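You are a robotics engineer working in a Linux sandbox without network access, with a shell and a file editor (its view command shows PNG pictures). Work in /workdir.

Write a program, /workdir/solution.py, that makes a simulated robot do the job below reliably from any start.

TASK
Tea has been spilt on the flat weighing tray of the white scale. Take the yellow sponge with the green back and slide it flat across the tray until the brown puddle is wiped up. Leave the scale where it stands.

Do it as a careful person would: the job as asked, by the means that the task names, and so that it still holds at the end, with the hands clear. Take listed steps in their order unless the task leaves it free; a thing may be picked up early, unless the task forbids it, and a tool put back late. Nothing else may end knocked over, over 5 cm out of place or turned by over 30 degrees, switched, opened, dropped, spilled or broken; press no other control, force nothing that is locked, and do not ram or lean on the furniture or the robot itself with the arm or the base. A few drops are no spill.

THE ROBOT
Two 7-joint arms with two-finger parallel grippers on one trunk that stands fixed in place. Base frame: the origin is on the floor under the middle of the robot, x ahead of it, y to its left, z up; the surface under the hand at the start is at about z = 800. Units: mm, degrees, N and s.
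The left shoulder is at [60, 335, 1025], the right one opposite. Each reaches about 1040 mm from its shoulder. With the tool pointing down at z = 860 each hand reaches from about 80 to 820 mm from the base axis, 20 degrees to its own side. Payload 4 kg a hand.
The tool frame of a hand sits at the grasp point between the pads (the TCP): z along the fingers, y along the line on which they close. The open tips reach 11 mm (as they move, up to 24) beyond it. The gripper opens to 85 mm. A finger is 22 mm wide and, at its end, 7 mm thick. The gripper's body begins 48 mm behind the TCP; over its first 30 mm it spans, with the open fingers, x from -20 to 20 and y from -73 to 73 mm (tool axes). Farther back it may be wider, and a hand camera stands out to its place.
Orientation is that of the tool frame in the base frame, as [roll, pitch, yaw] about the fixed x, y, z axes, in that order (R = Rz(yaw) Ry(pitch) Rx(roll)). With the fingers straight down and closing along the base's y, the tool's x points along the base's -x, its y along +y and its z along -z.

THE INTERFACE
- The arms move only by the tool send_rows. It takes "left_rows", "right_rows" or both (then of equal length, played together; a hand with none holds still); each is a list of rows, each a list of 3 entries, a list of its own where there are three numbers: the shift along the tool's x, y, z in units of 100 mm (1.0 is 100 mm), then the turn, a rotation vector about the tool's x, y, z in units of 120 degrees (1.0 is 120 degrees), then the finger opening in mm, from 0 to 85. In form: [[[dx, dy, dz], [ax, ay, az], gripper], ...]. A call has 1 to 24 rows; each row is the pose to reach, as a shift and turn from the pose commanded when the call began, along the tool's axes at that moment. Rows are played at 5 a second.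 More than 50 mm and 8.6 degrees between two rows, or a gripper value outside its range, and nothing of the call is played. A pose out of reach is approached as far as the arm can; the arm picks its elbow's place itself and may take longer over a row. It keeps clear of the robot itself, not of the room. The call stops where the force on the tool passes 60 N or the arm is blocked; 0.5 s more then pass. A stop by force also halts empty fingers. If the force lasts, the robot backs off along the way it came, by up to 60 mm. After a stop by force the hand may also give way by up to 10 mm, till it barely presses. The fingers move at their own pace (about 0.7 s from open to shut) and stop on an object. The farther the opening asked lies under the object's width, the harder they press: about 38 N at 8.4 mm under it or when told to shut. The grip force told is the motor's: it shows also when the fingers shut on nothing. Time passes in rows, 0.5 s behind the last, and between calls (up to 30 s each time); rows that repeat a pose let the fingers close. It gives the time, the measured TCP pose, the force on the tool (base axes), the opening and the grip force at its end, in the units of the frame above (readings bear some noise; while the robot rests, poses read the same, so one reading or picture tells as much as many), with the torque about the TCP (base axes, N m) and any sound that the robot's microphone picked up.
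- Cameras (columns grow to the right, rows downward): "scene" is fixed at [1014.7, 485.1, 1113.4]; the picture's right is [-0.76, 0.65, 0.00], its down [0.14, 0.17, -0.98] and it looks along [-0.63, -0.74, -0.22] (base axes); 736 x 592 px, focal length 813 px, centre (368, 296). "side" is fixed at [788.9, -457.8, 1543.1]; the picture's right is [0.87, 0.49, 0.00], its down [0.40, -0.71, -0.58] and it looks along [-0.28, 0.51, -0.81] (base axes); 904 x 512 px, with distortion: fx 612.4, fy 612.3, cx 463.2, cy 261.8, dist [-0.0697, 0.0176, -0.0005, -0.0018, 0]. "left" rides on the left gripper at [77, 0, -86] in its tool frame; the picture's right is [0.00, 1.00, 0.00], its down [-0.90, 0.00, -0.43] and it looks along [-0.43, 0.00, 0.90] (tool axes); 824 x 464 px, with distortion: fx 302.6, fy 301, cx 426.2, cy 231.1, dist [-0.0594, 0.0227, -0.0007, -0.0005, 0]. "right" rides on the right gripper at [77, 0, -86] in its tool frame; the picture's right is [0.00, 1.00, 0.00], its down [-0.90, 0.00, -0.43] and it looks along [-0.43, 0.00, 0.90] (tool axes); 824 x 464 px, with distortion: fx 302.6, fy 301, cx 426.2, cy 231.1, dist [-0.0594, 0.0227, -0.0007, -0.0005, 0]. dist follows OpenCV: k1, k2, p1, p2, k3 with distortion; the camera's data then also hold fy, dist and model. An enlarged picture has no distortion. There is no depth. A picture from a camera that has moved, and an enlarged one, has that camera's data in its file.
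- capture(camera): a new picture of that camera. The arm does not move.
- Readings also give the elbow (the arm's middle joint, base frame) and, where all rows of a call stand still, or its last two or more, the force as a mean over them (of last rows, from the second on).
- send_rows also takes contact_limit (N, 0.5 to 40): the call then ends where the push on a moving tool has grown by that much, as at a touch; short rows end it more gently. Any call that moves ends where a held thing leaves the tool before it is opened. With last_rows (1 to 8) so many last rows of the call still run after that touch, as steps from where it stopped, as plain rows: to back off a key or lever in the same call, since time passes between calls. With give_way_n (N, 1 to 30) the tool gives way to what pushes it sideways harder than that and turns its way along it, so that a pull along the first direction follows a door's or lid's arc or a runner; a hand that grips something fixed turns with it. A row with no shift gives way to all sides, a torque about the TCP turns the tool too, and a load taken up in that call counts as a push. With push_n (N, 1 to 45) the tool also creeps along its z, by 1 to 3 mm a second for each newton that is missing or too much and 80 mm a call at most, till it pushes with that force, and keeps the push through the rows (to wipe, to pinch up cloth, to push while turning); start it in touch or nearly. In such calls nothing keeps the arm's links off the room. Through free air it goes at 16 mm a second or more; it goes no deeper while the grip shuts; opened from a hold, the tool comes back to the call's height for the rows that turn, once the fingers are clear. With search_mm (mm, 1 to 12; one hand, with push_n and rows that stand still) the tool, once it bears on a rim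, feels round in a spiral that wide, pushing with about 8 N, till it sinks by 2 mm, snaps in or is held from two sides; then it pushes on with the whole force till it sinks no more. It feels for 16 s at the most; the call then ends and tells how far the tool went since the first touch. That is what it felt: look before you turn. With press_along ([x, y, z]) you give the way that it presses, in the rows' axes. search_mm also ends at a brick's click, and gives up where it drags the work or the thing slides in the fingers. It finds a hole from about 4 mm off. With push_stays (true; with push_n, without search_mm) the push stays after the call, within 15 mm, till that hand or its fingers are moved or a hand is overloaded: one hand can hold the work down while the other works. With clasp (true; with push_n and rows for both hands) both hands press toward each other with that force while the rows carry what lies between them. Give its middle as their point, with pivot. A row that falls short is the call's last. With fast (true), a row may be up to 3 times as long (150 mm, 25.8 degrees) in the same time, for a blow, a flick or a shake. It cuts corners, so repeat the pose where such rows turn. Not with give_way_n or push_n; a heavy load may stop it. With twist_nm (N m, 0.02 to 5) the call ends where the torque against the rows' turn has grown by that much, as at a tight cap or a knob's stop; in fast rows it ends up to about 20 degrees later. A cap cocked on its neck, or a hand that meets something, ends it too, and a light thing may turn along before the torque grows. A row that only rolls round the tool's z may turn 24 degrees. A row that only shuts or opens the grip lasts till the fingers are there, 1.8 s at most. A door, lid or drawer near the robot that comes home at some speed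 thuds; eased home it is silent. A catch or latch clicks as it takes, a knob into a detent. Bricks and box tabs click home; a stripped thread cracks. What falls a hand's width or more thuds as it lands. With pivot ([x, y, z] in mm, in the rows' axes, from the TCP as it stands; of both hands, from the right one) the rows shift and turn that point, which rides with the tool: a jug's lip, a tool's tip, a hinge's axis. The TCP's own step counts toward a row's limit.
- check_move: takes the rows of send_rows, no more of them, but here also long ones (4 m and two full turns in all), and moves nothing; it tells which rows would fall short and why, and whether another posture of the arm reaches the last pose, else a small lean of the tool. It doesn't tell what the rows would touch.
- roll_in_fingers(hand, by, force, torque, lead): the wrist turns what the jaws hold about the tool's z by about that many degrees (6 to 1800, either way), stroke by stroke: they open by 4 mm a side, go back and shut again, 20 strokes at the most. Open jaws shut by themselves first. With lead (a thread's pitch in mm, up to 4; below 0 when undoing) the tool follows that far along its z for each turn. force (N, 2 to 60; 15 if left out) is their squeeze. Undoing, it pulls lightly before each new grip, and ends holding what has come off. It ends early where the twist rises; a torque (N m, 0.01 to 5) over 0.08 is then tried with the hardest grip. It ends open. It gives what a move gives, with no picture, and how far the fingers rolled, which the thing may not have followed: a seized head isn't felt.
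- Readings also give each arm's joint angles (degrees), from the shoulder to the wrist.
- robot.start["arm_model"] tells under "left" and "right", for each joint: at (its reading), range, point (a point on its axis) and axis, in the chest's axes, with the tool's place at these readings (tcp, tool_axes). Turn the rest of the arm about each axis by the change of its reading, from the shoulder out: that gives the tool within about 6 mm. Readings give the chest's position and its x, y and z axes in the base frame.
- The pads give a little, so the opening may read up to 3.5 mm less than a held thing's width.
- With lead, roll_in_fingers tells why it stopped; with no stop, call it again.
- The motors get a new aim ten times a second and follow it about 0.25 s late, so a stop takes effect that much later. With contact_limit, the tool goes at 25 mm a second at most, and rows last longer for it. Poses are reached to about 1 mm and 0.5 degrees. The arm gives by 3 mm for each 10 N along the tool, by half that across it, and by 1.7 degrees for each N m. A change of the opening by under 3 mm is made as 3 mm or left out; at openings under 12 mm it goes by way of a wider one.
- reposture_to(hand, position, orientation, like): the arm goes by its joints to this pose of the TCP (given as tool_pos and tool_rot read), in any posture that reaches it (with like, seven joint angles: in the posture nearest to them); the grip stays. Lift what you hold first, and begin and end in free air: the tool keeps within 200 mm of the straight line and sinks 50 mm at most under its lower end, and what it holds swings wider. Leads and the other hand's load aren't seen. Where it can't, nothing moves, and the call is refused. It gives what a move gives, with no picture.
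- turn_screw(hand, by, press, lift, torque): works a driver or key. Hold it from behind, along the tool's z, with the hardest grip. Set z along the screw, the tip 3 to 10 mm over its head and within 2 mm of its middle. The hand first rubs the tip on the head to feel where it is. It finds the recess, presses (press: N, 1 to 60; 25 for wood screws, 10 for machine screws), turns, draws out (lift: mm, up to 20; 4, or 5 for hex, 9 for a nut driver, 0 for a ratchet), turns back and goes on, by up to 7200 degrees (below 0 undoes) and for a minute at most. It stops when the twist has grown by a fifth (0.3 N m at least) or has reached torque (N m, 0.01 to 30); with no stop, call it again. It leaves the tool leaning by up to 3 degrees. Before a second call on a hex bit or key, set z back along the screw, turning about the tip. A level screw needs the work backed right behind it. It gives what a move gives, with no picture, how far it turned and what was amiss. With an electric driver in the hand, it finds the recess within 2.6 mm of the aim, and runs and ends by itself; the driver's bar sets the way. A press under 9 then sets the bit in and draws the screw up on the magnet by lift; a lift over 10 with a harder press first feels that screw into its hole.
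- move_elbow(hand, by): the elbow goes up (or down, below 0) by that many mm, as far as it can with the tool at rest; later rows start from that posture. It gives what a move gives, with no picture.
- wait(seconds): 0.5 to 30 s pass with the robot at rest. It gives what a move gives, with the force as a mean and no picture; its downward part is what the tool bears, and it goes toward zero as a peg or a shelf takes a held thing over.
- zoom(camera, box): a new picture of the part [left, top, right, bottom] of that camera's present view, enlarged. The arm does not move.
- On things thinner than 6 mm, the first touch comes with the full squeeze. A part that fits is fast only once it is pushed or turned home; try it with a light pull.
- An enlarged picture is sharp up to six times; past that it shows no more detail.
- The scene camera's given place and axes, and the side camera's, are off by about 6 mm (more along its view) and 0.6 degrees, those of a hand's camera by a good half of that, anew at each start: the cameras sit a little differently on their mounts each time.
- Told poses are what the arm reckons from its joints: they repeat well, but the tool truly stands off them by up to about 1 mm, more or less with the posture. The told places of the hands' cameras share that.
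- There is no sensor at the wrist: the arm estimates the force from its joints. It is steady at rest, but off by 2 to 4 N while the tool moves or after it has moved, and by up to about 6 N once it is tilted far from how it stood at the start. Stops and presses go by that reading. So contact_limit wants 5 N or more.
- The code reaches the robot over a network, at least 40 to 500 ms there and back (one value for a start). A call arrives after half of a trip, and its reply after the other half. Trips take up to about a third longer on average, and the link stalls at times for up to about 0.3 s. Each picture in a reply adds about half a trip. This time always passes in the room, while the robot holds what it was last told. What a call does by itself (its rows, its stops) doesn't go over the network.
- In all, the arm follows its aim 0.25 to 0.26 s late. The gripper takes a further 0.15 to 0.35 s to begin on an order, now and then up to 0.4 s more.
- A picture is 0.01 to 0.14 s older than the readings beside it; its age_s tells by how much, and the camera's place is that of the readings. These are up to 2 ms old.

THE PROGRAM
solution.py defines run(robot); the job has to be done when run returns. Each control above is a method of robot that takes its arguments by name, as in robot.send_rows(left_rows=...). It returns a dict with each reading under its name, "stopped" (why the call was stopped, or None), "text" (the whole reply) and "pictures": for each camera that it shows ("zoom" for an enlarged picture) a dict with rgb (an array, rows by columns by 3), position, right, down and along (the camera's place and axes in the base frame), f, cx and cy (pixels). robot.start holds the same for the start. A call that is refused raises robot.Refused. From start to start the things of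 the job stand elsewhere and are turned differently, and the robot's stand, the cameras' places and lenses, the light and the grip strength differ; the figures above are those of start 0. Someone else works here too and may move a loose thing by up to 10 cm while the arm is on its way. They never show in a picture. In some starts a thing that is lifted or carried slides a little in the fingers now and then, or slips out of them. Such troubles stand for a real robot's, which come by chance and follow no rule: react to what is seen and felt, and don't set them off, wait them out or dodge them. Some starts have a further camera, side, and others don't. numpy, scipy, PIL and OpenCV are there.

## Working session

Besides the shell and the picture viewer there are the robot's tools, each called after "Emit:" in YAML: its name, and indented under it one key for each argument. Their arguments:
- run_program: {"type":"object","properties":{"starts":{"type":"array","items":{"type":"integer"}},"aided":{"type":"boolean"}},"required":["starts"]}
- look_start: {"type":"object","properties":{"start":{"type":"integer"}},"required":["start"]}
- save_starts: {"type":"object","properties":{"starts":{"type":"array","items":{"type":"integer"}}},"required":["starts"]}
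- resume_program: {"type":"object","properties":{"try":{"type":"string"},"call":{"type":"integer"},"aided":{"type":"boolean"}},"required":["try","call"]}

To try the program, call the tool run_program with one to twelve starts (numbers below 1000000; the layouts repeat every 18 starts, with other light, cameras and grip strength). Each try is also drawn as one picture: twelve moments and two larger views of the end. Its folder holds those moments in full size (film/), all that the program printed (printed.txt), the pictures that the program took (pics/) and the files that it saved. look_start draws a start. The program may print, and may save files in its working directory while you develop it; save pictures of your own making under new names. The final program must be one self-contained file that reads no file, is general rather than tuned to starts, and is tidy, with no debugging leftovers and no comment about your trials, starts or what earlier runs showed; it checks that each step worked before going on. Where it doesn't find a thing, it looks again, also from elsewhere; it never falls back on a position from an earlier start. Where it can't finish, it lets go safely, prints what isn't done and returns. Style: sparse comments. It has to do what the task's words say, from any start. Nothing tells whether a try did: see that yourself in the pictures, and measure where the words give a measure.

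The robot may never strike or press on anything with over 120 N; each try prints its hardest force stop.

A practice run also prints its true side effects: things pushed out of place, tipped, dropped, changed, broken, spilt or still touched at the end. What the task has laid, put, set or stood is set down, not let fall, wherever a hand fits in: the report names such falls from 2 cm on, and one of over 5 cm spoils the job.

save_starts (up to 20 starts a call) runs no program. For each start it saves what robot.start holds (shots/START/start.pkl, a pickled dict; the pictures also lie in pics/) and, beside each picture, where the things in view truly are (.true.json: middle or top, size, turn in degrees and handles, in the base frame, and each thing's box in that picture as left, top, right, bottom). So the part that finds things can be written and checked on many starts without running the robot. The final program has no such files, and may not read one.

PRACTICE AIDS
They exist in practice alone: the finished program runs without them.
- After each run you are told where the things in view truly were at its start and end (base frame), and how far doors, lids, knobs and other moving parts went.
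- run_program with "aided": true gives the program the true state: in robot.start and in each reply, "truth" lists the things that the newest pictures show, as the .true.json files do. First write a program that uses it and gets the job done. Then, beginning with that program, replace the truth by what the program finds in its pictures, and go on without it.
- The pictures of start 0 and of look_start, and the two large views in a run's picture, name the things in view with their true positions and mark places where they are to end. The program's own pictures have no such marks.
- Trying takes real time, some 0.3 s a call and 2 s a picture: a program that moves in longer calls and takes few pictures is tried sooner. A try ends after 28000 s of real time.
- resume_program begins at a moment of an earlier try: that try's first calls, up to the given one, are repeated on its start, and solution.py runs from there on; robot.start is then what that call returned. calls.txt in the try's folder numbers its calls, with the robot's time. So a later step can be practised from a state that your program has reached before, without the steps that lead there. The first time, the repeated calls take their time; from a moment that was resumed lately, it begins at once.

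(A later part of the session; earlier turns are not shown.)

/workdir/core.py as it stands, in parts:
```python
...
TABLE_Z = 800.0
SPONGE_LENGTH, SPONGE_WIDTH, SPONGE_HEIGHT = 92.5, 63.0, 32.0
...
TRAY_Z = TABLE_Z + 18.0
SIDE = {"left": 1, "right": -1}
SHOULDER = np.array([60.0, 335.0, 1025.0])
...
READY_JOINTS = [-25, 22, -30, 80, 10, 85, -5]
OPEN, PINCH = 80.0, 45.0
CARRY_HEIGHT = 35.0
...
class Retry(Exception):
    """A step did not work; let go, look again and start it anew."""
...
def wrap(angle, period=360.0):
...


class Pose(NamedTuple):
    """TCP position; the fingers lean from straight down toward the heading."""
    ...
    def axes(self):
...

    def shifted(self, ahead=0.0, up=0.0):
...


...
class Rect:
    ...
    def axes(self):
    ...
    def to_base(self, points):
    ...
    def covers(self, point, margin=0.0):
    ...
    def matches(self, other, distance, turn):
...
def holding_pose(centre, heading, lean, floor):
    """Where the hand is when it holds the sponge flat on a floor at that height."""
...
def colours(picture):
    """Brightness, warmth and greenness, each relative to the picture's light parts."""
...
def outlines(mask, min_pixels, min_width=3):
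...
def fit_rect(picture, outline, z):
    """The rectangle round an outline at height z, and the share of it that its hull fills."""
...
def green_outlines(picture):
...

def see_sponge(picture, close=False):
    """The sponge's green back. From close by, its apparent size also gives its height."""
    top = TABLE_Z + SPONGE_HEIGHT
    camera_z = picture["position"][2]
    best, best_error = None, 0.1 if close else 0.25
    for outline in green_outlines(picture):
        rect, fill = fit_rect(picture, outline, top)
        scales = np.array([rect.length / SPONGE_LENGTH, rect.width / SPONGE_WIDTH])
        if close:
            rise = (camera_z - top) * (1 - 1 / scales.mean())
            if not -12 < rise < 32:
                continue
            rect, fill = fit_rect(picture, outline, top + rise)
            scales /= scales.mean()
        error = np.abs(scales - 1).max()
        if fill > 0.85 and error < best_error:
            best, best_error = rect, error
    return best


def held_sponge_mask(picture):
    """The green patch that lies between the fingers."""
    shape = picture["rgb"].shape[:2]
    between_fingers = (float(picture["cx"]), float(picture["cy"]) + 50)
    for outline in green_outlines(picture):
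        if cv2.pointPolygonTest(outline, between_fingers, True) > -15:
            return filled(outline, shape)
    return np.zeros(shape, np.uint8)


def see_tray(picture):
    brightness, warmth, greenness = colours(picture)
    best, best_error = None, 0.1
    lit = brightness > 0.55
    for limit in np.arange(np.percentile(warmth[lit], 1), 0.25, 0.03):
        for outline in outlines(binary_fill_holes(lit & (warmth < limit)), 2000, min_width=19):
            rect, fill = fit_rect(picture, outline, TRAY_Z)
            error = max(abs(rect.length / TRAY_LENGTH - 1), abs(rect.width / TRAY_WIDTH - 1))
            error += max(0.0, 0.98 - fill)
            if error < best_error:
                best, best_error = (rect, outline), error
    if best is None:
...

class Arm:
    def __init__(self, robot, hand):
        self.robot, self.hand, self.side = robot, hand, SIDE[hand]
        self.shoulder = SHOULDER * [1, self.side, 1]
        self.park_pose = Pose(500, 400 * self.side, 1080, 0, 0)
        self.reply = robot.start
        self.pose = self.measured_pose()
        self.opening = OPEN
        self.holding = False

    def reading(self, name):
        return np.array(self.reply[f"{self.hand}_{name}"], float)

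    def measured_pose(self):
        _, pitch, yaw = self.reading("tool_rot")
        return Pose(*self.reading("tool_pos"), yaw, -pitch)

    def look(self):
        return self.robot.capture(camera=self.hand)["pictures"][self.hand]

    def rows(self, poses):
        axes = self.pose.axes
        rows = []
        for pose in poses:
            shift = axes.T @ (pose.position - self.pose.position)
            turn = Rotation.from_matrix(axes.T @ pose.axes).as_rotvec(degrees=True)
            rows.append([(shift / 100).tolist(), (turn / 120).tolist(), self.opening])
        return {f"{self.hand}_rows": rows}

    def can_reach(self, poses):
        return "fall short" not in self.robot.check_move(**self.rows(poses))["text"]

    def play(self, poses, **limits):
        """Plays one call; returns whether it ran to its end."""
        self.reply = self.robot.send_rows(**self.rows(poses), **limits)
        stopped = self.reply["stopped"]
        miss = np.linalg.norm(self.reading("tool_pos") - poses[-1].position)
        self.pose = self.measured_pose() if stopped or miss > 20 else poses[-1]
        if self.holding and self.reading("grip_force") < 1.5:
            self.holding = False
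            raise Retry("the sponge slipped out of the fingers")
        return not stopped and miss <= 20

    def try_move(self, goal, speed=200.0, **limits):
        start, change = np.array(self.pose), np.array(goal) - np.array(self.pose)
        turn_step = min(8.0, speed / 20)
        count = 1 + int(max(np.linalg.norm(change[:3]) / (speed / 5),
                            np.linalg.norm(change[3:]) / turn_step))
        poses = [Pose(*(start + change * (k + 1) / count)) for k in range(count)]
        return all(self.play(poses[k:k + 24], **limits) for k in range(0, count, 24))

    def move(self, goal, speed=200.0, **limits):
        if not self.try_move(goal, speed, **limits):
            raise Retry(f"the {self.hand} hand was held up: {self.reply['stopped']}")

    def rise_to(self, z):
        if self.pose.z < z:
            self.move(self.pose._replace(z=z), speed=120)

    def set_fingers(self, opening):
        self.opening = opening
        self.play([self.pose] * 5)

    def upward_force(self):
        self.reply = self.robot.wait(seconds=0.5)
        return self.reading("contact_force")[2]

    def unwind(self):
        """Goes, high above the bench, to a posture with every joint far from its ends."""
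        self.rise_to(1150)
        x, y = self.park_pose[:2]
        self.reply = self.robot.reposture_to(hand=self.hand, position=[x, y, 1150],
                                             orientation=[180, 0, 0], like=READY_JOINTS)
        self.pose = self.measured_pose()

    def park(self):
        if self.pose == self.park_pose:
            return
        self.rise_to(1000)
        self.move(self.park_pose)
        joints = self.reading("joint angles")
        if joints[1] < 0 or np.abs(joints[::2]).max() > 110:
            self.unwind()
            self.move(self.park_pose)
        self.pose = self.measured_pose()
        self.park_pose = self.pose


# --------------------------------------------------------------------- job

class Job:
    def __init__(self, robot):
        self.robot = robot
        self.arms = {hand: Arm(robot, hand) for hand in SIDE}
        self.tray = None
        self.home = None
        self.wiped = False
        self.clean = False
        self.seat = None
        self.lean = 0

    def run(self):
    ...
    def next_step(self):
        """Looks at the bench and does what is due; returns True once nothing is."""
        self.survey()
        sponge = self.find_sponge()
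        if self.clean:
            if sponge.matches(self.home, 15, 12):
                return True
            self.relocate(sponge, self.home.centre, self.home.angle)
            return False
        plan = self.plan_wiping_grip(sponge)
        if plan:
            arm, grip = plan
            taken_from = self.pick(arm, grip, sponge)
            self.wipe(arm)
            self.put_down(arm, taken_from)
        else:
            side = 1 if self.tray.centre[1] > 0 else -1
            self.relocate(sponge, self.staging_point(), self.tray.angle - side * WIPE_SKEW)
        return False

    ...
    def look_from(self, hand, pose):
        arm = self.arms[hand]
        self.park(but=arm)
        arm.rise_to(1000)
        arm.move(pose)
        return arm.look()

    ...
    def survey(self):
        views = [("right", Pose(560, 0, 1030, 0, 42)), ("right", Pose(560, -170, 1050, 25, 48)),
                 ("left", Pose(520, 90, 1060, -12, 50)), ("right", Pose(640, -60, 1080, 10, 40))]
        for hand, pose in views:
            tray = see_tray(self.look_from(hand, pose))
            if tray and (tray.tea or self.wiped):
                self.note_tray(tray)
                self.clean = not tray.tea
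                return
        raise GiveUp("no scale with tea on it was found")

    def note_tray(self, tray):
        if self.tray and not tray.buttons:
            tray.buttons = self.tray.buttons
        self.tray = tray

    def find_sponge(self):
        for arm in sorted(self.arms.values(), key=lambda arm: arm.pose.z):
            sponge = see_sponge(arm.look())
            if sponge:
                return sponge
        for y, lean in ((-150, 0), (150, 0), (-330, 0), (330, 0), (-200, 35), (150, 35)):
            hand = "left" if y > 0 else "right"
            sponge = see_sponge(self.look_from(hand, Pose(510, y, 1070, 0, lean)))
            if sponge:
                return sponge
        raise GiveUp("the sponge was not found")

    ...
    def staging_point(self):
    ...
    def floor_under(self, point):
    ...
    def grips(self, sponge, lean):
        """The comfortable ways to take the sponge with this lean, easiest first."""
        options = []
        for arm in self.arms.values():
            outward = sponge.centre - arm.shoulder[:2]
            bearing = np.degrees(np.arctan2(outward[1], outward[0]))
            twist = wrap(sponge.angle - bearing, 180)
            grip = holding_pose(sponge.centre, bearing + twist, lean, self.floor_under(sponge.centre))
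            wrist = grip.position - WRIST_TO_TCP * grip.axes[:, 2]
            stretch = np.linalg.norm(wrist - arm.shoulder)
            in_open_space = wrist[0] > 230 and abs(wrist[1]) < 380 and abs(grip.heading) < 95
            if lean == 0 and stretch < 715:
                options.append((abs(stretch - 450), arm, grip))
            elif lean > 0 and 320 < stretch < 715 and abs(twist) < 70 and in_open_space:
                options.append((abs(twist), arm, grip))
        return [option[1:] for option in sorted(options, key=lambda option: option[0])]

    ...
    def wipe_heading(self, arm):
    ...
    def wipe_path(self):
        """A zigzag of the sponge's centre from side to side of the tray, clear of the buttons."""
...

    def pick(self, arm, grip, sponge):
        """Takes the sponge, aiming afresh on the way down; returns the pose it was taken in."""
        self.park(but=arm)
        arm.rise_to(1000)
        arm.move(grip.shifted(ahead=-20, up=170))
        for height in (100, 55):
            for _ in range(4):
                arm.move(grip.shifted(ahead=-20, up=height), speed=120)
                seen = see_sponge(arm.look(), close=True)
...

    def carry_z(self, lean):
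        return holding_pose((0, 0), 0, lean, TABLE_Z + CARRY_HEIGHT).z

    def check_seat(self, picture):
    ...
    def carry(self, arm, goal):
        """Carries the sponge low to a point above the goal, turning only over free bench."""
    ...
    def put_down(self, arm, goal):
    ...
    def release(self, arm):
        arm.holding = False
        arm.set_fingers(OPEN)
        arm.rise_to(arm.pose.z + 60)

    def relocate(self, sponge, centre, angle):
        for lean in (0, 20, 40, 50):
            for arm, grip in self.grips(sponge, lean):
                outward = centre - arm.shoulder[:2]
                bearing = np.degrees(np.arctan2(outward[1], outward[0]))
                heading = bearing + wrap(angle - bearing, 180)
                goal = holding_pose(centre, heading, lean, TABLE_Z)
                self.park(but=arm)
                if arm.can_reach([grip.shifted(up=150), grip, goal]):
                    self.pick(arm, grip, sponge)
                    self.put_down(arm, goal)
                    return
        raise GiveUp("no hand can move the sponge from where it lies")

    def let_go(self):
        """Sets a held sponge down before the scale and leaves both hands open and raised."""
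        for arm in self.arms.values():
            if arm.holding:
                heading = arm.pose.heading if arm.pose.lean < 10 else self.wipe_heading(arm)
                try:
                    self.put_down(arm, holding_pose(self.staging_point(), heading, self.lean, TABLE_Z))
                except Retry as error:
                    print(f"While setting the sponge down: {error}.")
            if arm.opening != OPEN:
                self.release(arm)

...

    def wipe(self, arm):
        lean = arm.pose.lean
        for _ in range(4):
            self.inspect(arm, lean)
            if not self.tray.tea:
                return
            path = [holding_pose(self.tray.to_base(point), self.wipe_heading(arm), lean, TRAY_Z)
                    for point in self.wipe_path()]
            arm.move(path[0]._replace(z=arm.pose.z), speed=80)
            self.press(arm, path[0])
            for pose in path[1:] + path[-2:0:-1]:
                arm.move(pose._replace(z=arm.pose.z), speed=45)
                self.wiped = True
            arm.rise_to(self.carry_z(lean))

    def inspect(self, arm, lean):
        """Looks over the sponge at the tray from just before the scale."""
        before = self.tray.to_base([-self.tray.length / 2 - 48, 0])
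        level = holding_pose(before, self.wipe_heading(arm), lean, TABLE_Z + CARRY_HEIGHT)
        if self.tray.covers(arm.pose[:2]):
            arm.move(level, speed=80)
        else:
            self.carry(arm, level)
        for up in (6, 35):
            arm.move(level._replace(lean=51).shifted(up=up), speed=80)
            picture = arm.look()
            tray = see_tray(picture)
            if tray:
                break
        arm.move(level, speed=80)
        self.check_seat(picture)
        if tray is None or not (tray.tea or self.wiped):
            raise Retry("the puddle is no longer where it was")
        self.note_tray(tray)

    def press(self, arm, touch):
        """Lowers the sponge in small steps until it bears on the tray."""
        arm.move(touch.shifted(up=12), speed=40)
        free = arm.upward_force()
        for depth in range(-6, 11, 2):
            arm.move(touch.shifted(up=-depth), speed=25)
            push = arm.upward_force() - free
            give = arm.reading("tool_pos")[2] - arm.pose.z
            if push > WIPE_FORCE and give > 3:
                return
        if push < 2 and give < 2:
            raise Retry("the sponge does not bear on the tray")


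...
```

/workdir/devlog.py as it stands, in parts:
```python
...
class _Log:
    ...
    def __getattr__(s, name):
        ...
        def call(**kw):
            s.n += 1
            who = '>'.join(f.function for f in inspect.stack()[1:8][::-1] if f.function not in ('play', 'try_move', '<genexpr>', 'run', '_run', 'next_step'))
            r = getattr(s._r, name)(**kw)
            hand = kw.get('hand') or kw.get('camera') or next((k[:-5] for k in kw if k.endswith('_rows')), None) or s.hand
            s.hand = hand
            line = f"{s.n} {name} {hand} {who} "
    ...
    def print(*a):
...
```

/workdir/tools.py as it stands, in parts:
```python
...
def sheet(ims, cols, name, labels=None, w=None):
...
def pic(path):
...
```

```bash
cd /workdir; sed -e 's/send_rows //' -e 's/, /,/g' runs/006_start12/log.txt | head -42 | cut -c1-190; python3 - <<'EOF'
from tools import *
fs=[f for f in sorted(glob.glob('runs/006_start12/pics/*.png')) if '000_' not in f]
print([f[-13:-4] for f in fs])
sel=fs[:1]+fs[4:12]
sheet([cv2.imread(f)[:,:,::-1] for f in sel],3,'viz/a.png',[f[-13:] for f in sel],w=560)
EOF
```

```text
1 left unwind>rise_to>move t=1.6 p=[475.0,263.3,1150.6] r=[-179.9,0.0,-180.0] F=[-1.8,-0.2,-0.3] w=80.2 g=0.0 j=[142,-38,83,71,40,108,134] 
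2 reposture_to left _run_module_as_main>_run_code><module>>unwind t=9.5 p=[499.4,399.7,1150.0] r=[-179.8,0.2,0.0] F=[-0.7,-0.6,0.9] w=80.2 g=0.0 j=[-19,19,-16,64,5,96,4] 
3 right unwind>rise_to>move t=10.8 p=[423.1,-180.5,1150.7] r=[179.9,0.2,-180.0] F=[-1.8,1.7,-0.2] w=80.2 g=0.1 j=[-11,15,-47,74,11,94,146] 
4 reposture_to right _run_module_as_main>_run_code><module>>unwind t=18.7 p=[499.9,-400.4,1149.7] r=[-179.9,-0.1,0.0] F=[-1.7,0.6,-0.3] w=80.2 g=0.1 j=[-18,19,-15,64,4,96,5] 
5 left look_from>park>park>move t=19.6 p=[499.9,400.4,1079.8] r=[180.0,-0.2,0.0] F=[-0.6,0.1,-0.4] w=80.2 g=0.0 j=[-20,19,-16,77,5,83,4] 
6 right survey>look_from>move t=23.1 p=[560.1,-0.7,1030.2] r=[-179.8,-42.0,-0.2] F=[3.7,2.1,-0.4] w=80.2 g=0.2 j=[37,24,-15,95,56,45,-85] 
7 capture right survey>look_from>look 
8 capture right <module>>find_sponge>look 
9 check_move right <module>>plan_wiping_grip>can_reach every row is in reach
10 right pick>move t=26.1 p=[574.3,54.1,999.5] r=[-179.8,-40.1,70.8] F=[0.8,-0.7,0.8] w=80.2 g=0.1 j=[-13,54,-77,86,47,42,7] 
11 right pick>move t=28.0 p=[574.2,55.4,929.0] r=[-179.9,-40.1,70.9] F=[0.4,1.5,1.6] w=80.2 g=0.0 j=[-12,57,-69,91,52,32,5] 
12 capture right <module>>pick>look 
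13 capture right <module>>pick>look 
14 right pick>move t=29.2 p=[574.0,51.6,883.9] r=[-179.8,-40.1,70.8] F=[1.8,3.3,-0.3] w=80.2 g=0.1 j=[-11,60,-65,94,57,26,2] 
15 capture right <module>>pick>look 
16 capture right <module>>pick>look 
17 right pick>move t=30.3 p=[581.3,70.6,863.7] r=[-179.8,-40.1,70.8] F=[1.3,1.3,1.6] w=80.2 g=0.1 j=[-7,61,-62,92,58,24,1] 
18 right pick>move t=32.3 p=[581.0,71.0,828.3] r=[-179.8,-40.1,70.8] F=[-0.2,-0.4,0.0] w=80.2 g=0.1 j=[-6,63,-57,93,60,19,0] 
19 right pick>set_fingers t=34.4 p=[581.4,71.0,831.0] r=[180.0,-40.3,70.9] F=[1.2,-2.8,2.5] w=46.2 g=6.7 j=[-6,63,-57,93,60,19,0] 
20 capture right <module>>pick>look 
21 right pick>move t=36.4 p=[580.6,71.7,862.6] r=[-179.9,-40.1,70.9] F=[0.4,0.5,-0.8] w=45.9 g=5.7 j=[-7,61,-62,92,59,24,0] 
22 capture right <module>>pick>look 
## seat 0.93
23 right wipe>inspect>carry>move t=39.3 p=[614.9,-49.9,863.6] r=[-179.8,-40.1,18.2] F=[3.0,2.4,-0.8] w=45.9 g=4.9 j=[44,37,20,110,29,-6,-44] 
24 right wipe>inspect>carry>move t=40.4 p=[667.7,-50.4,863.2] r=[-180.0,-40.1,18.3] F=[2.8,2.1,0.0] w=45.9 g=5.4 j=[34,40,10,100,32,0,-43] 
25 right wipe>inspect>move t=41.7 p=[668.4,-50.1,869.0] r=[-180.0,-51.0,18.1] F=[4.0,1.8,0.9] w=45.9 g=5.5 j=[51,45,34,110,23,-23,-45] 
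26 capture right wipe>inspect>look 
27 right wipe>inspect>move t=43.0 p=[667.2,-50.7,898.2] r=[179.9,-51.0,18.2] F=[2.5,3.0,-2.3] w=45.9 g=5.1 j=[50,41,32,109,26,-19,-45] 
28 capture right wipe>inspect>look 
29 right wipe>inspect>move t=44.7 p=[667.6,-50.1,863.0] r=[-179.9,-40.1,17.8] F=[1.7,2.0,-1.6] w=45.9 g=5.2 j=[34,40,11,100,36,0,-48] 
## seat 0.91
## Trying again: the puddle is no longer where it was.
30 right let_go>put_down>carry>move t=45.8 p=[615.2,-50.7,863.9] r=[-179.8,-40.1,17.7] F=[3.4,3.9,-0.9] w=45.9 g=4.9 j=[45,37,21,110,32,-6,-48] 
31 right let_go>put_down>carry>move t=46.6 p=[611.0,-50.8,863.2] r=[-179.8,-40.0,17.7] F=[3.6,2.1,-1.3] w=45.9 g=4.9 j=[46,37,22,110,32,-6,-48] 
32 right let_go>put_down t=48.5 p=[610.9,-49.9,831.4] r=[-179.7,-40.3,17.7] F=[3.5,3.1,4.9] w=46.2 g=6.3 j=[49,42,26,112,31,-13,-50] 
33 right let_go>put_down>release>set_fingers t=51.5 p=[610.5,-49.6,832.1] r=[-179.7,-40.3,17.7] F=[3.5,1.6,0.6] w=79.9 g=0.0 j=[49,42,26,112,31,-13,-50] 
34 right put_down>release>rise_to>move t=52.7 p=[610.6,-50.5,888.3] r=[179.8,-39.9,18.1] F=[2.8,2.5,-1.0] w=79.9 g=0.0 j=[43,34,18,109,35,-1,-49] 
35 right survey>look_from>rise_to>move t=54.2 p=[610.7,-50.0,1000.2] r=[179.9,-39.9,18.0] F=[2.5,2.9,0.5] w=79.9 g=0.1 j=[29,22,-2,101,30,19,-38] 
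36 right survey>look_from>move t=55.5 p=[559.6,0.9,1030.3] r=[-179.7,-41.8,-0.2] F=[3.2,2.6,-1.5] w=79.9 g=0.0 j=[56,23,12,95,41,38,-75] 
37 capture right survey>look_from>look 
38 capture right <module>>find_sponge>look 
39 check_move right <module>>plan_wiping_grip>can_reach every row is in reach
['009_right', '010_right', '015_right', '016_right', '019_right', '020_right', '025_right', '027_right', '032_right', '034_right', '045_right', '046_right', '051_right', '052_right', '054_right', '055_right', '060_right', '062_right', '067_right', '069_right', '080_right', '081_right', '086_right', '087_right', '089_right', '090_right', '095_right', '097_right', '101_right', '161_right', '171_right', '172_right', '176_right', '177_right', '180_right', '181_right', '185_right', '187_right', '196_right', '197_right']
```

View /workdir/viz/a.png

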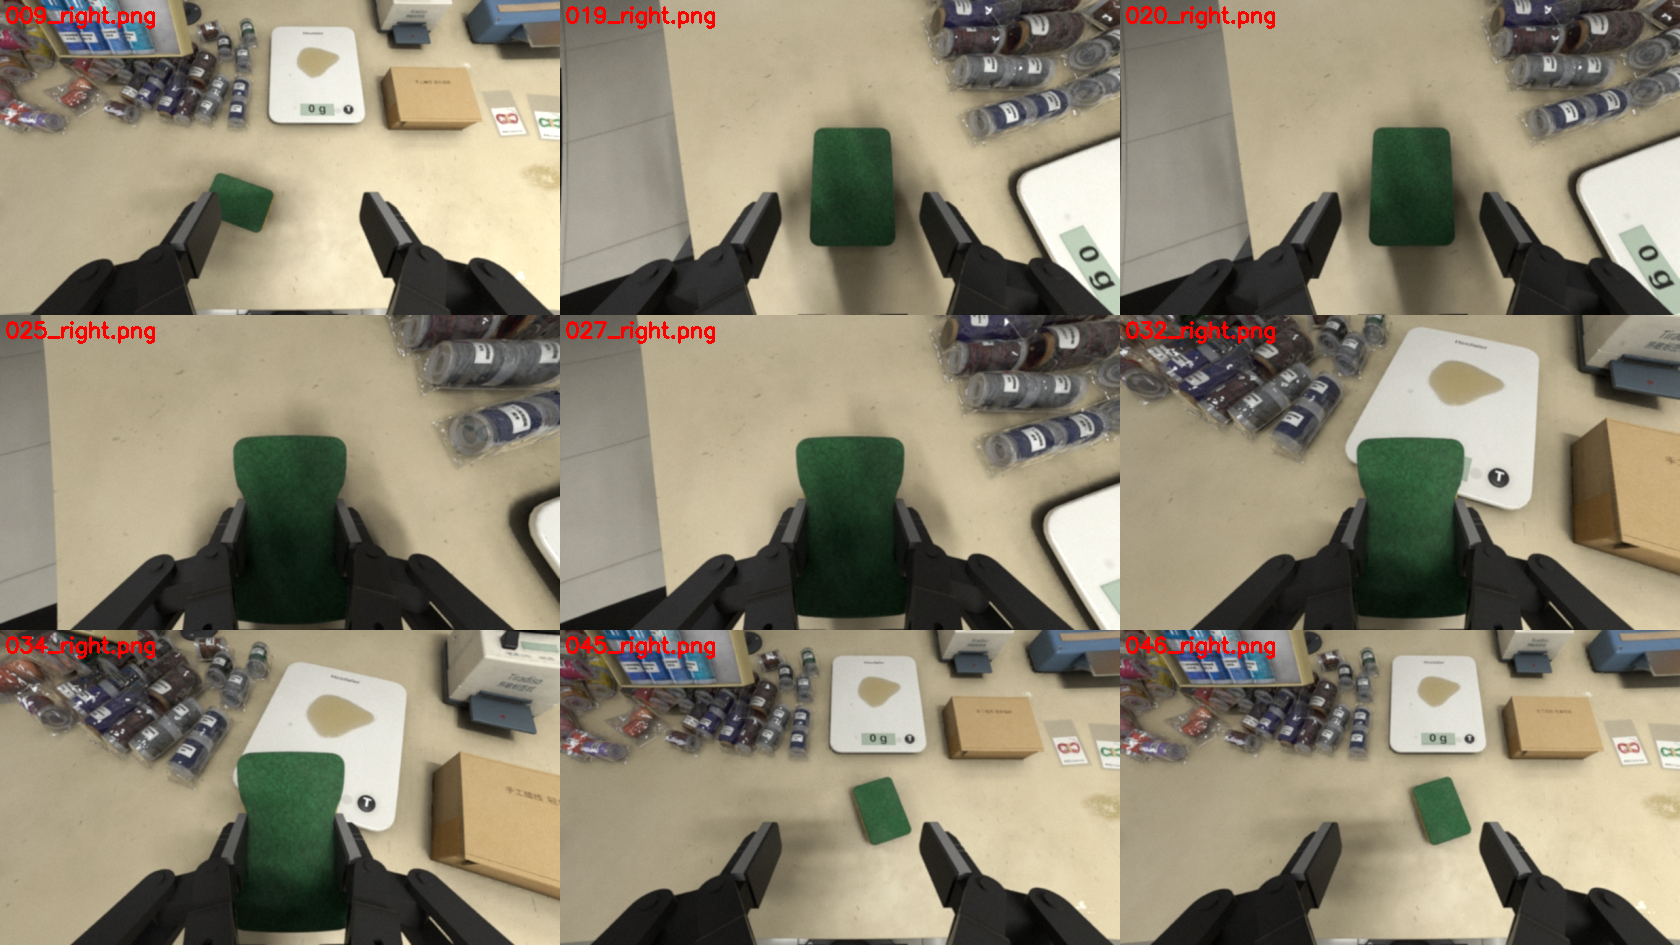

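```bash
cd /workdir; sed -e 's/send_rows //' -e 's/, /,/g' -e 's/ r=\[[^]]*\]//' runs/006_start16/log.txt | grep -v 'capture' | sed -n '38,90p' | cut -c1-150; python3 - <<'EOF'
from tools import *; import core
from scipy.ndimage import binary_fill_holes
for n in ('032','034'):
    p=pic(f'runs/006_start12/pics/{n}_right.png')
    b,w,g=core.colours(p); lit=b>.55
    for limit in np.arange(np.percentile(w[lit],1),0.0,0.06):
        for o in core.outlines(binary_fill_holes(lit&(w<limit)),2000,19)[:1]:
            r,f=core.fit_rect(p,o,818); print(round(limit,2),r.centre.round(),round(r.angle),round(r.length),round(r.width),round(f,2))
EOF
```

```text
54 left wipe>move t=85.4 p=[693.1,47.3,862.5] F=[1.3,0.1,0.4] w=46.8 g=5.2 j=[53,49,45,96,88,-23,-112] 
55 left wipe>press>move t=86.3 p=[693.7,47.2,858.1] F=[0.8,0.8,0.8] w=46.8 g=5.5 j=[53,50,45,96,87,-23,-111] 
56 wait left wipe>press>upward_force t=87.5 p=[693.5,47.1,857.8] F=[0.4,1.1,1.0] w=46.8 g=5.2 j=[53,50,45,96,87,-23,-111] 
57 left wipe>press>move t=88.6 p=[693.0,47.2,851.7] F=[1.2,0.2,2.0] w=46.8 g=5.3 j=[53,50,44,96,84,-23,-109] 
58 wait left wipe>press>upward_force t=89.8 p=[692.9,47.2,851.7] F=[1.2,0.1,2.0] w=46.8 g=5.4 j=[53,50,44,96,84,-23,-109] 
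59 left wipe>press>move t=90.6 p=[693.1,46.9,850.4] F=[1.1,-0.4,3.0] w=46.8 g=5.5 j=[53,50,44,96,84,-22,-108] 
60 wait left wipe>press>upward_force t=91.8 p=[693.0,46.9,850.1] F=[1.0,-0.4,2.9] w=46.8 g=5.4 j=[53,51,44,96,84,-22,-108] 
61 left wipe>press>move t=92.7 p=[693.0,46.9,849.1] F=[1.8,0.8,4.4] w=46.8 g=5.8 j=[53,51,44,96,83,-22,-107] 
62 wait left wipe>press>upward_force t=93.9 p=[693.0,46.9,848.9] F=[1.7,0.8,4.3] w=46.8 g=6.2 j=[53,51,44,96,83,-22,-107] 
63 left wipe>press>move t=94.8 p=[693.2,46.9,848.0] F=[1.2,1.0,5.7] w=47.2 g=6.2 j=[53,51,44,97,83,-22,-107] 
64 wait left wipe>press>upward_force t=96.0 p=[693.1,46.9,847.8] F=[1.4,0.9,5.8] w=47.2 g=6.6 j=[53,51,44,97,83,-22,-107] 
65 left wipe>press>move t=96.8 p=[693.5,46.7,846.9] F=[1.2,1.1,7.1] w=47.2 g=6.4 j=[53,51,44,97,82,-22,-106] 
66 wait left wipe>press>upward_force t=98.2 p=[693.5,46.7,846.7] F=[1.1,0.9,7.0] w=47.2 g=6.9 j=[53,51,44,97,82,-22,-106] 
67 left wipe>press>move t=99.1 p=[693.2,46.4,845.8] F=[2.1,1.7,8.5] w=47.2 g=7.1 j=[53,51,44,97,81,-22,-106] 
68 wait left wipe>press>upward_force t=100.3 p=[693.2,46.4,845.7] F=[2.1,1.6,8.6] w=47.2 g=6.9 j=[53,51,44,97,81,-22,-106] 
69 left wipe>move t=101.8 p=[721.1,45.6,845.0] F=[-2.0,0.2,6.2] w=47.2 g=7.4 j=[50,53,43,91,88,-24,-113] 
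70 left wipe>move t=104.7 p=[724.4,-47.8,845.5] F=[1.2,6.0,5.8] w=47.2 g=6.3 j=[59,60,51,79,104,-26,-142] 
71 left wipe>move t=105.8 p=[732.4,-50.7,845.3] F=[-3.7,2.6,6.9] w=47.2 g=7.1 j=[58,61,51,77,105,-27,-143] 
72 left wipe>move t=108.7 p=[733.3,41.9,845.5] F=[1.1,-4.5,6.9] w=47.2 g=6.3 j=[49,54,43,88,90,-24,-116] 
73 left wipe>move t=109.8 p=[743.0,44.6,845.7] F=[-2.4,-0.7,5.8] w=47.2 g=6.8 j=[48,55,44,86,93,-25,-118] 
74 left wipe>move t=112.7 p=[745.3,-47.7,845.3] F=[0.3,4.3,6.3] w=47.2 g=6.6 j=[57,62,52,75,106,-28,-145] 
75 left wipe>move t=115.5 p=[744.2,43.2,845.7] F=[0.1,-3.9,6.3] w=47.2 g=6.1 j=[48,55,43,86,93,-25,-119] 
76 left wipe>move t=116.6 p=[735.8,46.1,846.0] F=[4.2,-0.1,5.3] w=47.2 g=6.4 j=[48,54,43,88,91,-23,-116] 
77 left wipe>move t=119.5 p=[734.6,-48.4,845.3] F=[1.4,5.0,7.2] w=47.2 g=7.1 j=[58,61,51,77,106,-27,-144] 
78 left wipe>move t=120.6 p=[725.5,-49.2,846.2] F=[4.2,1.5,5.7] w=47.2 g=6.5 j=[59,60,50,79,105,-26,-142] 
79 left wipe>move t=123.5 p=[723.0,43.0,845.4] F=[0.3,-2.0,8.2] w=47.2 g=5.9 j=[48,52,41,90,90,-22,-113] 
80 left wipe>rise_to>move t=124.4 p=[722.7,47.1,862.4] F=[1.5,0.8,0.3] w=46.8 g=5.1 j=[49,51,43,90,96,-23,-119] 
81 left wipe>inspect>move t=127.4 p=[564.3,-1.8,863.0] F=[1.8,1.0,1.3] w=46.8 g=5.1 j=[71,43,46,112,68,-13,-98] 
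82 left wipe>inspect>move t=128.7 p=[564.7,-1.5,869.2] F=[0.6,0.4,0.5] w=46.8 g=4.9 j=[84,56,65,121,39,-32,-83] 
84 left wipe>inspect>move t=130.5 p=[564.5,-2.1,862.6] F=[1.8,1.2,0.1] w=46.8 g=5.0 j=[70,42,44,112,66,-12,-96] 
## seat 0.951
85 left put_down>carry>move t=131.8 p=[512.5,-1.0,862.5] F=[2.4,0.8,1.5] w=46.8 g=5.0 j=[80,41,51,120,56,-14,-90] 
86 left put_down>carry>move t=132.7 p=[506.0,2.3,863.0] F=[2.8,-1.3,1.8] w=46.8 g=5.0 j=[81,41,52,121,55,-15,-89] 
87 left put_down t=134.8 p=[506.4,1.9,830.4] F=[1.1,0.5,5.7] w=47.2 g=6.1 j=[83,49,55,122,49,-22,-88] 
88 left put_down>release>set_fingers t=137.1 p=[506.5,1.9,828.3] F=[2.4,0.3,2.2] w=79.9 g=0.0 j=[83,49,55,122,49,-23,-88] 
89 left put_down>release>rise_to>move t=138.6 p=[505.8,2.1,887.6] F=[2.2,0.1,1.0] w=79.9 g=0.0 j=[79,35,47,120,60,-8,-90] 
90 left park>park>rise_to>move t=140.3 p=[505.8,2.7,999.4] F=[1.3,1.5,0.8] w=79.9 g=0.0 j=[50,16,5,111,46,21,-66] 
91 left look_from>park>park>move t=143.2 p=[499.5,400.1,1081.1] F=[1.4,-1.5,1.0] w=79.9 g=0.0 j=[-12,18,-4,77,0,83,8] 
92 right survey>look_from>move t=146.9 p=[559.6,-1.4,1029.5] F=[4.4,-0.3,-2.2] w=79.9 g=0.0 j=[38,24,-13,95,55,45,-84] 
95 right relocate>park>park>move t=151.6 p=[500.4,-399.7,1079.6] F=[1.1,-0.2,-0.4] w=79.9 g=0.1 j=[-18,19,-14,77,4,83,5] 
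96 check_move left <module>>relocate>can_reach every row is in reach
97 left relocate>pick>move t=154.5 p=[492.2,9.6,995.3] F=[1.0,1.3,0.7] w=79.9 g=0.2 j=[28,34,-14,68,8,78,-23] 
98 left relocate>pick>move t=155.8 p=[491.2,9.7,925.6] F=[0.8,0.1,2.5] w=79.9 g=0.0 j=[27,37,-15,76,10,67,-24] 
101 left relocate>pick>move t=157.6 p=[491.7,5.0,880.5] F=[1.5,1.0,2.0] w=79.9 g=0.0 j=[28,40,-14,79,10,60,-26] 
104 left relocate>pick>move t=159.3 p=[512.8,-1.2,859.8] F=[0.4,0.8,1.6] w=79.9 g=0.0 j=[28,44,-13,76,11,60,-25] 
105 left relocate>pick>move t=161.4 p=[512.2,-1.3,824.9] F=[1.7,-0.3,3.1] w=79.9 g=0.0 j=[28,47,-13,78,11,55,-25] 
106 left relocate>pick>set_fingers t=163.7 p=[512.8,-1.9,827.5] F=[1.6,-0.4,3.2] w=46.8 g=7.3 j=[28,47,-13,78,11,56,-25] 
108 left relocate>pick>move t=165.3 p=[512.5,-1.6,860.8] F=[-0.1,0.6,-0.5] w=46.8 g=6.2 j=[28,44,-13,76,10,60,-25] 
## seat 0.912
110 left relocate>put_down>carry>move t=166.6 p=[511.2,-2.2,860.2] F=[1.7,0.1,-0.4] w=46.8 g=5.9 j=[28,44,-13,76,10,60,-25] 
111 left relocate>put_down>carry>move t=170.2 p=[381.2,-258.3,860.6] F=[1.6,-0.4,-0.2] w=46.8 g=6.5 j=[58,60,-9,42,7,78,-54] 
112 left relocate>put_down t=172.3 p=[380.6,-258.6,827.8] F=[1.5,0.6,5.6] w=46.8 g=7.2 j=[58,61,-8,45,8,73,-54] 
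113 left relocate>put_down>release>set_fingers t=174.7 p=[380.6,-258.3,825.3] F=[2.0,0.4,2.6] w=79.9 g=0.1 j=[58,61,-8,45,8,73,-54] 
-0.31 [733. -48.] 13 64 59 0.7
-0.25 [734. -49.] 16 66 59 0.73
-0.19 [823. -51.] 0 238 172 0.95
-0.13 [824. -51.] 0 241 174 0.95
-0.07 [825. -50.] 0 243 176 0.95
-0.01 [668. 225.] 57 158 40 0.78
-0.31 [749. -21.] -89 110 83 0.71
-0.25 [742. -25.] -78 116 84 0.71
-0.19 [824. -51.] 0 234 172 0.94
-0.13 [825. -50.] 0 237 174 0.95
-0.07 [826. -50.] 0 239 176 0.95
-0.01 [667. 252.] 49 190 57 0.68
```

View /workdir/runs/006_start16/film.png

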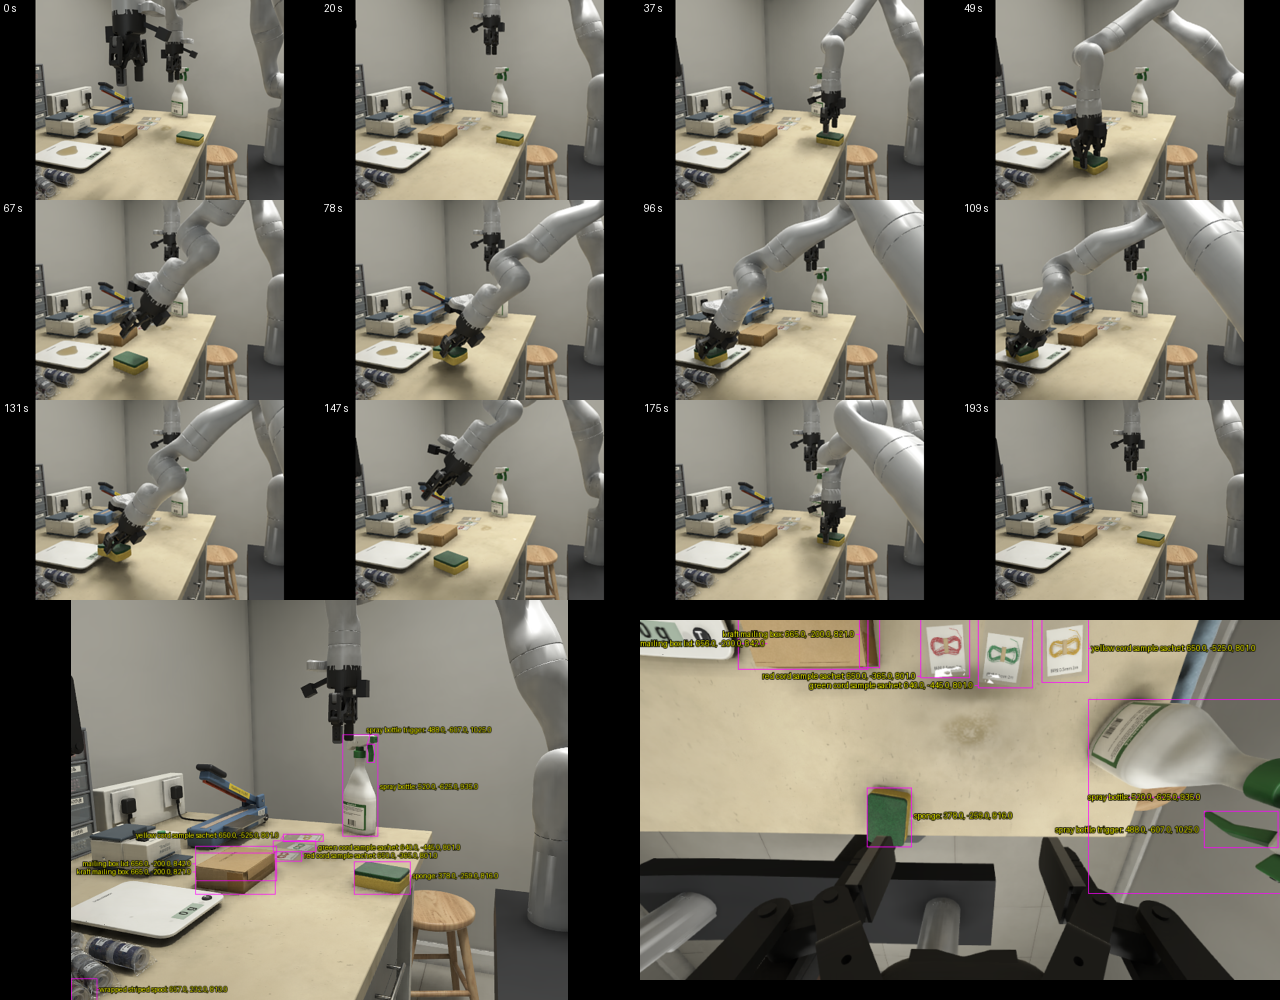

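```bash
cd /workdir; python3 - <<'EOF'
s=open('core.py').read()
def sub(a,b,n=1):
    global s
    assert s.count(a)>=1,a
    s=s.replace(a,b)
def between(a,b,new):
    global s
    i=s.index(a); j=s.index(b,i); s=s[:i]+new+s[j:]
between('def see_sponge(','def held_sponge_mask','''def see_sponge(picture, floor=TABLE_Z):
    """The sponge's green back, if it lies on a floor at about that height."""
    best, best_error = None, 0.25
    for outline in green_outlines(picture):
        rect, fill = fit_rect(picture, outline, floor + SPONGE_HEIGHT)
        error = max(abs(rect.length / SPONGE_LENGTH - 1), abs(rect.width / SPONGE_WIDTH - 1))
        if fill > 0.8 and error < best_error:
            best, best_error = rect, error
    return best


def height_by_size(picture, sponge):
    """The height of the floor under the sponge, from how large it appears."""
    scale = (sponge.length / SPONGE_LENGTH + sponge.width / SPONGE_WIDTH) / 2
    camera_z = picture["position"][2]
    return camera_z - (camera_z - sponge.z) / scale - SPONGE_HEIGHT


''')
sub('''def see_tray(picture):
    brightness, warmth, greenness = colours(picture)
    best, best_error = None, 0.1
''','''def see_tray(picture, tolerance=0.12):
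    brightness, warmth, _ = colours(picture)
    best, best_error = None, tolerance
''')
between('class Arm:','# --------------------------------------------------------------------- job','''class Arm:
    def __init__(self, robot, hand):
        self.robot, self.hand, self.side = robot, hand, SIDE[hand]
        self.shoulder = SHOULDER * [1, self.side, 1]
        self.reply = robot.start
        self.opening = OPEN
        self.grip = None
        self.adopt_measured_pose()

    def reading(self, name):
        return np.array(self.reply[f"{self.hand}_{name}"], float)

    def measured_axes(self):
        return Rotation.from_euler("xyz", self.reading("tool_rot"), degrees=True).as_matrix()

    def adopt_measured_pose(self):
        _, pitch, yaw = self.reading("tool_rot")
        self.pose = Pose(*self.reading("tool_pos"), yaw, -pitch)
        self.axes = self.measured_axes()

    def off_course(self, distance, angle):
        turn = Rotation.from_matrix(self.axes.T @ self.measured_axes()).magnitude()
        return (np.linalg.norm(self.reading("tool_pos") - self.pose.position) > distance
                or np.degrees(turn) > angle)

    def bearing(self, point):
        dx, dy = point - self.shoulder[:2]
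        return np.degrees(np.arctan2(dy, dx))

    def look(self):
        return self.robot.capture(camera=self.hand)["pictures"][self.hand]

    def rows(self, poses):
        rows = []
        for pose in poses:
            shift = self.axes.T @ (pose.position - self.pose.position)
            turn = Rotation.from_matrix(self.axes.T @ pose.axes).as_rotvec(degrees=True)
            rows.append([(shift / 100).tolist(), (turn / 120).tolist(), self.opening])
        return {f"{self.hand}_rows": rows}

    def can_reach(self, poses):
        return "fall short" not in self.robot.check_move(**self.rows(poses))["text"]

    def play(self, poses, **limits):
        """Plays one call; returns whether it ran to its end."""
        self.reply = self.robot.send_rows(**self.rows(poses), **limits)
        self.pose, self.axes = poses[-1], poses[-1].axes
        arrived = not self.reply["stopped"] and not self.off_course(18, 4)
        if not arrived:
            self.adopt_measured_pose()
        if self.grip and self.reading("grip_force") < 1.5:
            self.grip = None
            raise Retry("the sponge slipped out of the fingers")
        return arrived

    def try_move(self, goal, speed=200.0, **limits):
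        start, change = np.array(self.pose), np.subtract(goal, self.pose)
        turn_step = min(7.5, speed / 20)
        count = 1 + int(max(np.linalg.norm(change[:3]) / (speed / 5),
                            np.linalg.norm(change[3:]) / turn_step))
        poses = [Pose(*(start + change * k / count)) for k in range(1, count + 1)]
        return all(self.play(poses[k:k + 24], **limits) for k in range(0, count, 24))

    def move(self, goal, speed=200.0, **limits):
        if not self.try_move(goal, speed, **limits):
            raise Retry(f"the {self.hand} hand did not arrive ({self.reply['stopped']})")

    def rise_to(self, z):
        if self.pose.z < z - 1:
            self.move(self.pose._replace(z=z), speed=120)

    def travel(self, goal):
        """Moves the empty hand high over the bench."""
        if not np.allclose(self.pose, goal, atol=4):
            self.rise_to(1000)
            self.move(goal)
            if self.off_course(2.5, 0.8):
                self.adopt_measured_pose()

    def set_fingers(self, opening):
        self.opening = opening
        self.play([self.pose] * 5)

    def upward_force(self):
        self.reply = self.robot.wait(seconds=0.5)
        return self.reading("contact_force")[2]

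    def unwind(self):
        """Goes, high above the bench, to a posture with every joint far from its ends."""
        self.rise_to(1150)
        self.reply = self.robot.reposture_to(
            hand=self.hand, position=[500, 400 * self.side, 1150],
            orientation=[180, 0, 0], like=READY_JOINTS)
        self.adopt_measured_pose()

    def park(self):
        joints = self.reading("joint angles")
        if joints[1] < 0 or np.abs(joints[::2]).max() > 165:
            self.unwind()
        self.travel(Pose(500, 400 * self.side, 1080, 0, 0))


''')
sub("        self.lean = 0\n","")
sub('''        arm.rise_to(1000)
        arm.move(pose)
        return arm.look()''','''        arm.travel(pose)
        return arm.look()''')
sub('''                self.note_tray(tray)
                self.clean = not tray.tea
''','''                self.tray, self.clean = tray, not tray.tea
''')
between('    def note_tray','    def find_sponge','')
sub('''            taken_from = self.pick(arm, grip, sponge)
            self.wipe(arm)
            self.put_down(arm, taken_from)
''','''            self.pick(arm, grip, sponge)
            self.wipe(arm)
            self.put_down(arm, arm.grip)
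''')
sub('''            outward = sponge.centre - arm.shoulder[:2]
            bearing = np.degrees(np.arctan2(outward[1], outward[0]))
''','''            bearing = arm.bearing(sponge.centre)
''')
sub('''                outward = centre - arm.shoulder[:2]
                bearing = np.degrees(np.arctan2(outward[1], outward[0]))
                heading = bearing + wrap(angle - bearing, 180)
''','''                heading = arm.bearing(centre) + wrap(angle - arm.bearing(centre), 180)
''')
between('    def pick(','    def carry_z','''    def aim(self, arm, grip, expected):
        """Measures the sponge from close above; returns it with the grip that suits it."""
        picture = arm.look()
        sponge, floor = see_sponge(picture, self.floor_under(expected.centre)), TABLE_Z
        if sponge and self.tray.covers(sponge.centre, margin=SPONGE_LENGTH / 2):
            floor = np.clip(height_by_size(picture, sponge), self.floor_under(sponge.centre), TRAY_Z + 2)
            sponge = see_sponge(picture, floor)
        if sponge is None or not sponge.matches(expected, 30, 15):
            raise Retry("the sponge is no longer where it was")
        heading = grip.heading + wrap(sponge.angle - grip.heading, 180)
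        return sponge, holding_pose(sponge.centre, heading, grip.lean, floor)

    def pick(self, arm, grip, sponge):
        self.park(but=arm)
        arm.travel(grip.shifted(ahead=-20, up=170))
        for height in (100, 55):
            arm.move(grip.shifted(ahead=-20, up=height), speed=120)
            sponge, grip = self.aim(arm, grip, sponge)
        arm.move(grip.shifted(up=38), speed=100)
        arm.move(grip, speed=50, contact_limit=7)
        self.aim(arm, grip, sponge)
        arm.set_fingers(PINCH)
        picture = arm.look()
        held = see_sponge(picture, sponge.z - SPONGE_HEIGHT)
        print("dbg held", held and (held.centre - sponge.centre).round(1), held and round(held.angle - sponge.angle, 1))
        if arm.reading("grip_force") < 2 or held is None or not held.matches(sponge, 13, 15):
            raise Retry("the fingers did not close on the sponge's middle")
        arm.grip, self.seat = grip, held_sponge_mask(picture)
        self.home = self.home or sponge
        arm.move(grip._replace(z=max(grip.z + 15, self.carry_z(grip.lean))), speed=60)
        self.check_seat(arm.look())

''')
sub('''        arm.holding = False
        arm.set_fingers''','''        arm.grip = None
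        arm.set_fingers''')
between('            if arm.holding:','            if arm.opening != OPEN','''            if arm.grip:
                heading = self.wipe_heading(arm) if arm.grip.lean else arm.pose.heading
                try:
                    self.put_down(arm, holding_pose(self.staging_point(), heading, arm.grip.lean, TABLE_Z))
                except Retry as error:
                    print(f"While setting the sponge down: {error}.")
''')
between('    def wipe(self','    def press','''    def wipe(self, arm):
        path = [holding_pose(self.tray.to_base(point), self.wipe_heading(arm), arm.grip.lean, TRAY_Z)
                for point in self.wipe_path()]
        before_scale = holding_pose(self.tray.to_base([-self.tray.length / 2 - 48, 0]),
                                    self.tray.angle, arm.grip.lean, TABLE_Z + CARRY_HEIGHT)
        self.carry(arm, before_scale)
        self.tea_in_sight(arm)
        for _ in range(2):
            arm.move(path[0]._replace(z=before_scale.z), speed=80)
            self.press(arm, path[0])
            for pose in path[1:] + path[-2:0:-1]:
                arm.move(pose._replace(z=arm.pose.z), speed=45)
                self.wiped = True
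            arm.rise_to(before_scale.z)
            arm.move(before_scale, speed=80)
            if not self.tea_in_sight(arm):
                return

    def tea_in_sight(self, arm):
        """Tips the hand up to look over the sponge; also checks the scale's place and the grip."""
        level = arm.pose
        for up in (6, 35):
            arm.move(level._replace(lean=51).shifted(up=up), speed=80)
            picture = arm.look()
            tray = see_tray(picture, tolerance=0.22)
            if tray:
                break
        arm.move(level, speed=80)
        self.check_seat(picture)
        print("dbg low", tray and ((tray.centre - self.tray.centre).round(), round(tray.angle - self.tray.angle, 1), round(tray.length), round(tray.width), len(tray.tea)))
        if tray is None or not tray.matches(self.tray, 25, 8):
            raise Retry("the scale is not seen where it was")
        return bool(tray.tea)

''')
sub('''                self.tray, self.clean = tray, not tray.tea
''','''                self.tray, self.clean = tray, not tray.tea
                print("dbg tray", tray.centre.round(), round(tray.angle, 1), round(tray.length), round(tray.width), len(tray.tea), np.round(tray.buttons).tolist())
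''')
open('core.py','w').write(s)
EOF
sed -i "s/'run', '_run', 'next_step')/'run', '_run', 'next_step', 'move', '<module>', '_run_code', '_run_module_as_main')/" devlog.py
cat core.py devlog.py > solution.py; python3 -c "import solution"
cat > stats.py <<'EOF'
import sys,re,glob,numpy as np
for d in sorted(sum((glob.glob(a) for a in sys.argv[1:]),[]),key=lambda d:int(d.split('start')[1])):
    L=open(d+'/log.txt').read().split('\n')
    J=np.array([eval(m.group(1)) for l in L[4:] if (m:=re.search(r' j=(\[.*?\])',l))])
    W=[l for l in L if re.search(r'send_rows \w+ wipe t=',l)]
    F=np.array([eval(re.search(r'F=(\[.*?\])',l).group(1))[2] for l in W] or [0]); Z=np.array([eval(re.search(r' p=(\[.*?\])',l).group(1))[2] for l in W] or [0]); k=Z<856
    picks=[l.split()[2][0]+':'+re.search(r' r=\[.*?, (.*?), (.*?)\]',l).expand(r'\1/\2') for l in L if 'pick>set_fingers' in l]
    print(d[5:],'picks',picks,'maxj',np.abs(J).max(0).tolist(),'minj2',J[:,1].min(),'minj4',J[:,3].min(),'Fz',np.percentile(F[k],[0,50,100]).round(1) if k.any() else '','z',np.median(Z[k]) if k.any() else '')
    print('     ',' | '.join(l[3:].replace('dbg ','').replace('array','').replace('np.float64','') for l in L if l.startswith('##')))
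    for l in L:
        m=re.search(r' j=\[.*?\] (.+)',l)
        if m or 'fall short' in l: print('      !',l.split(' t=')[0][:200],m.group(1) if m else '')
EOF
```

```text
(no output)
```

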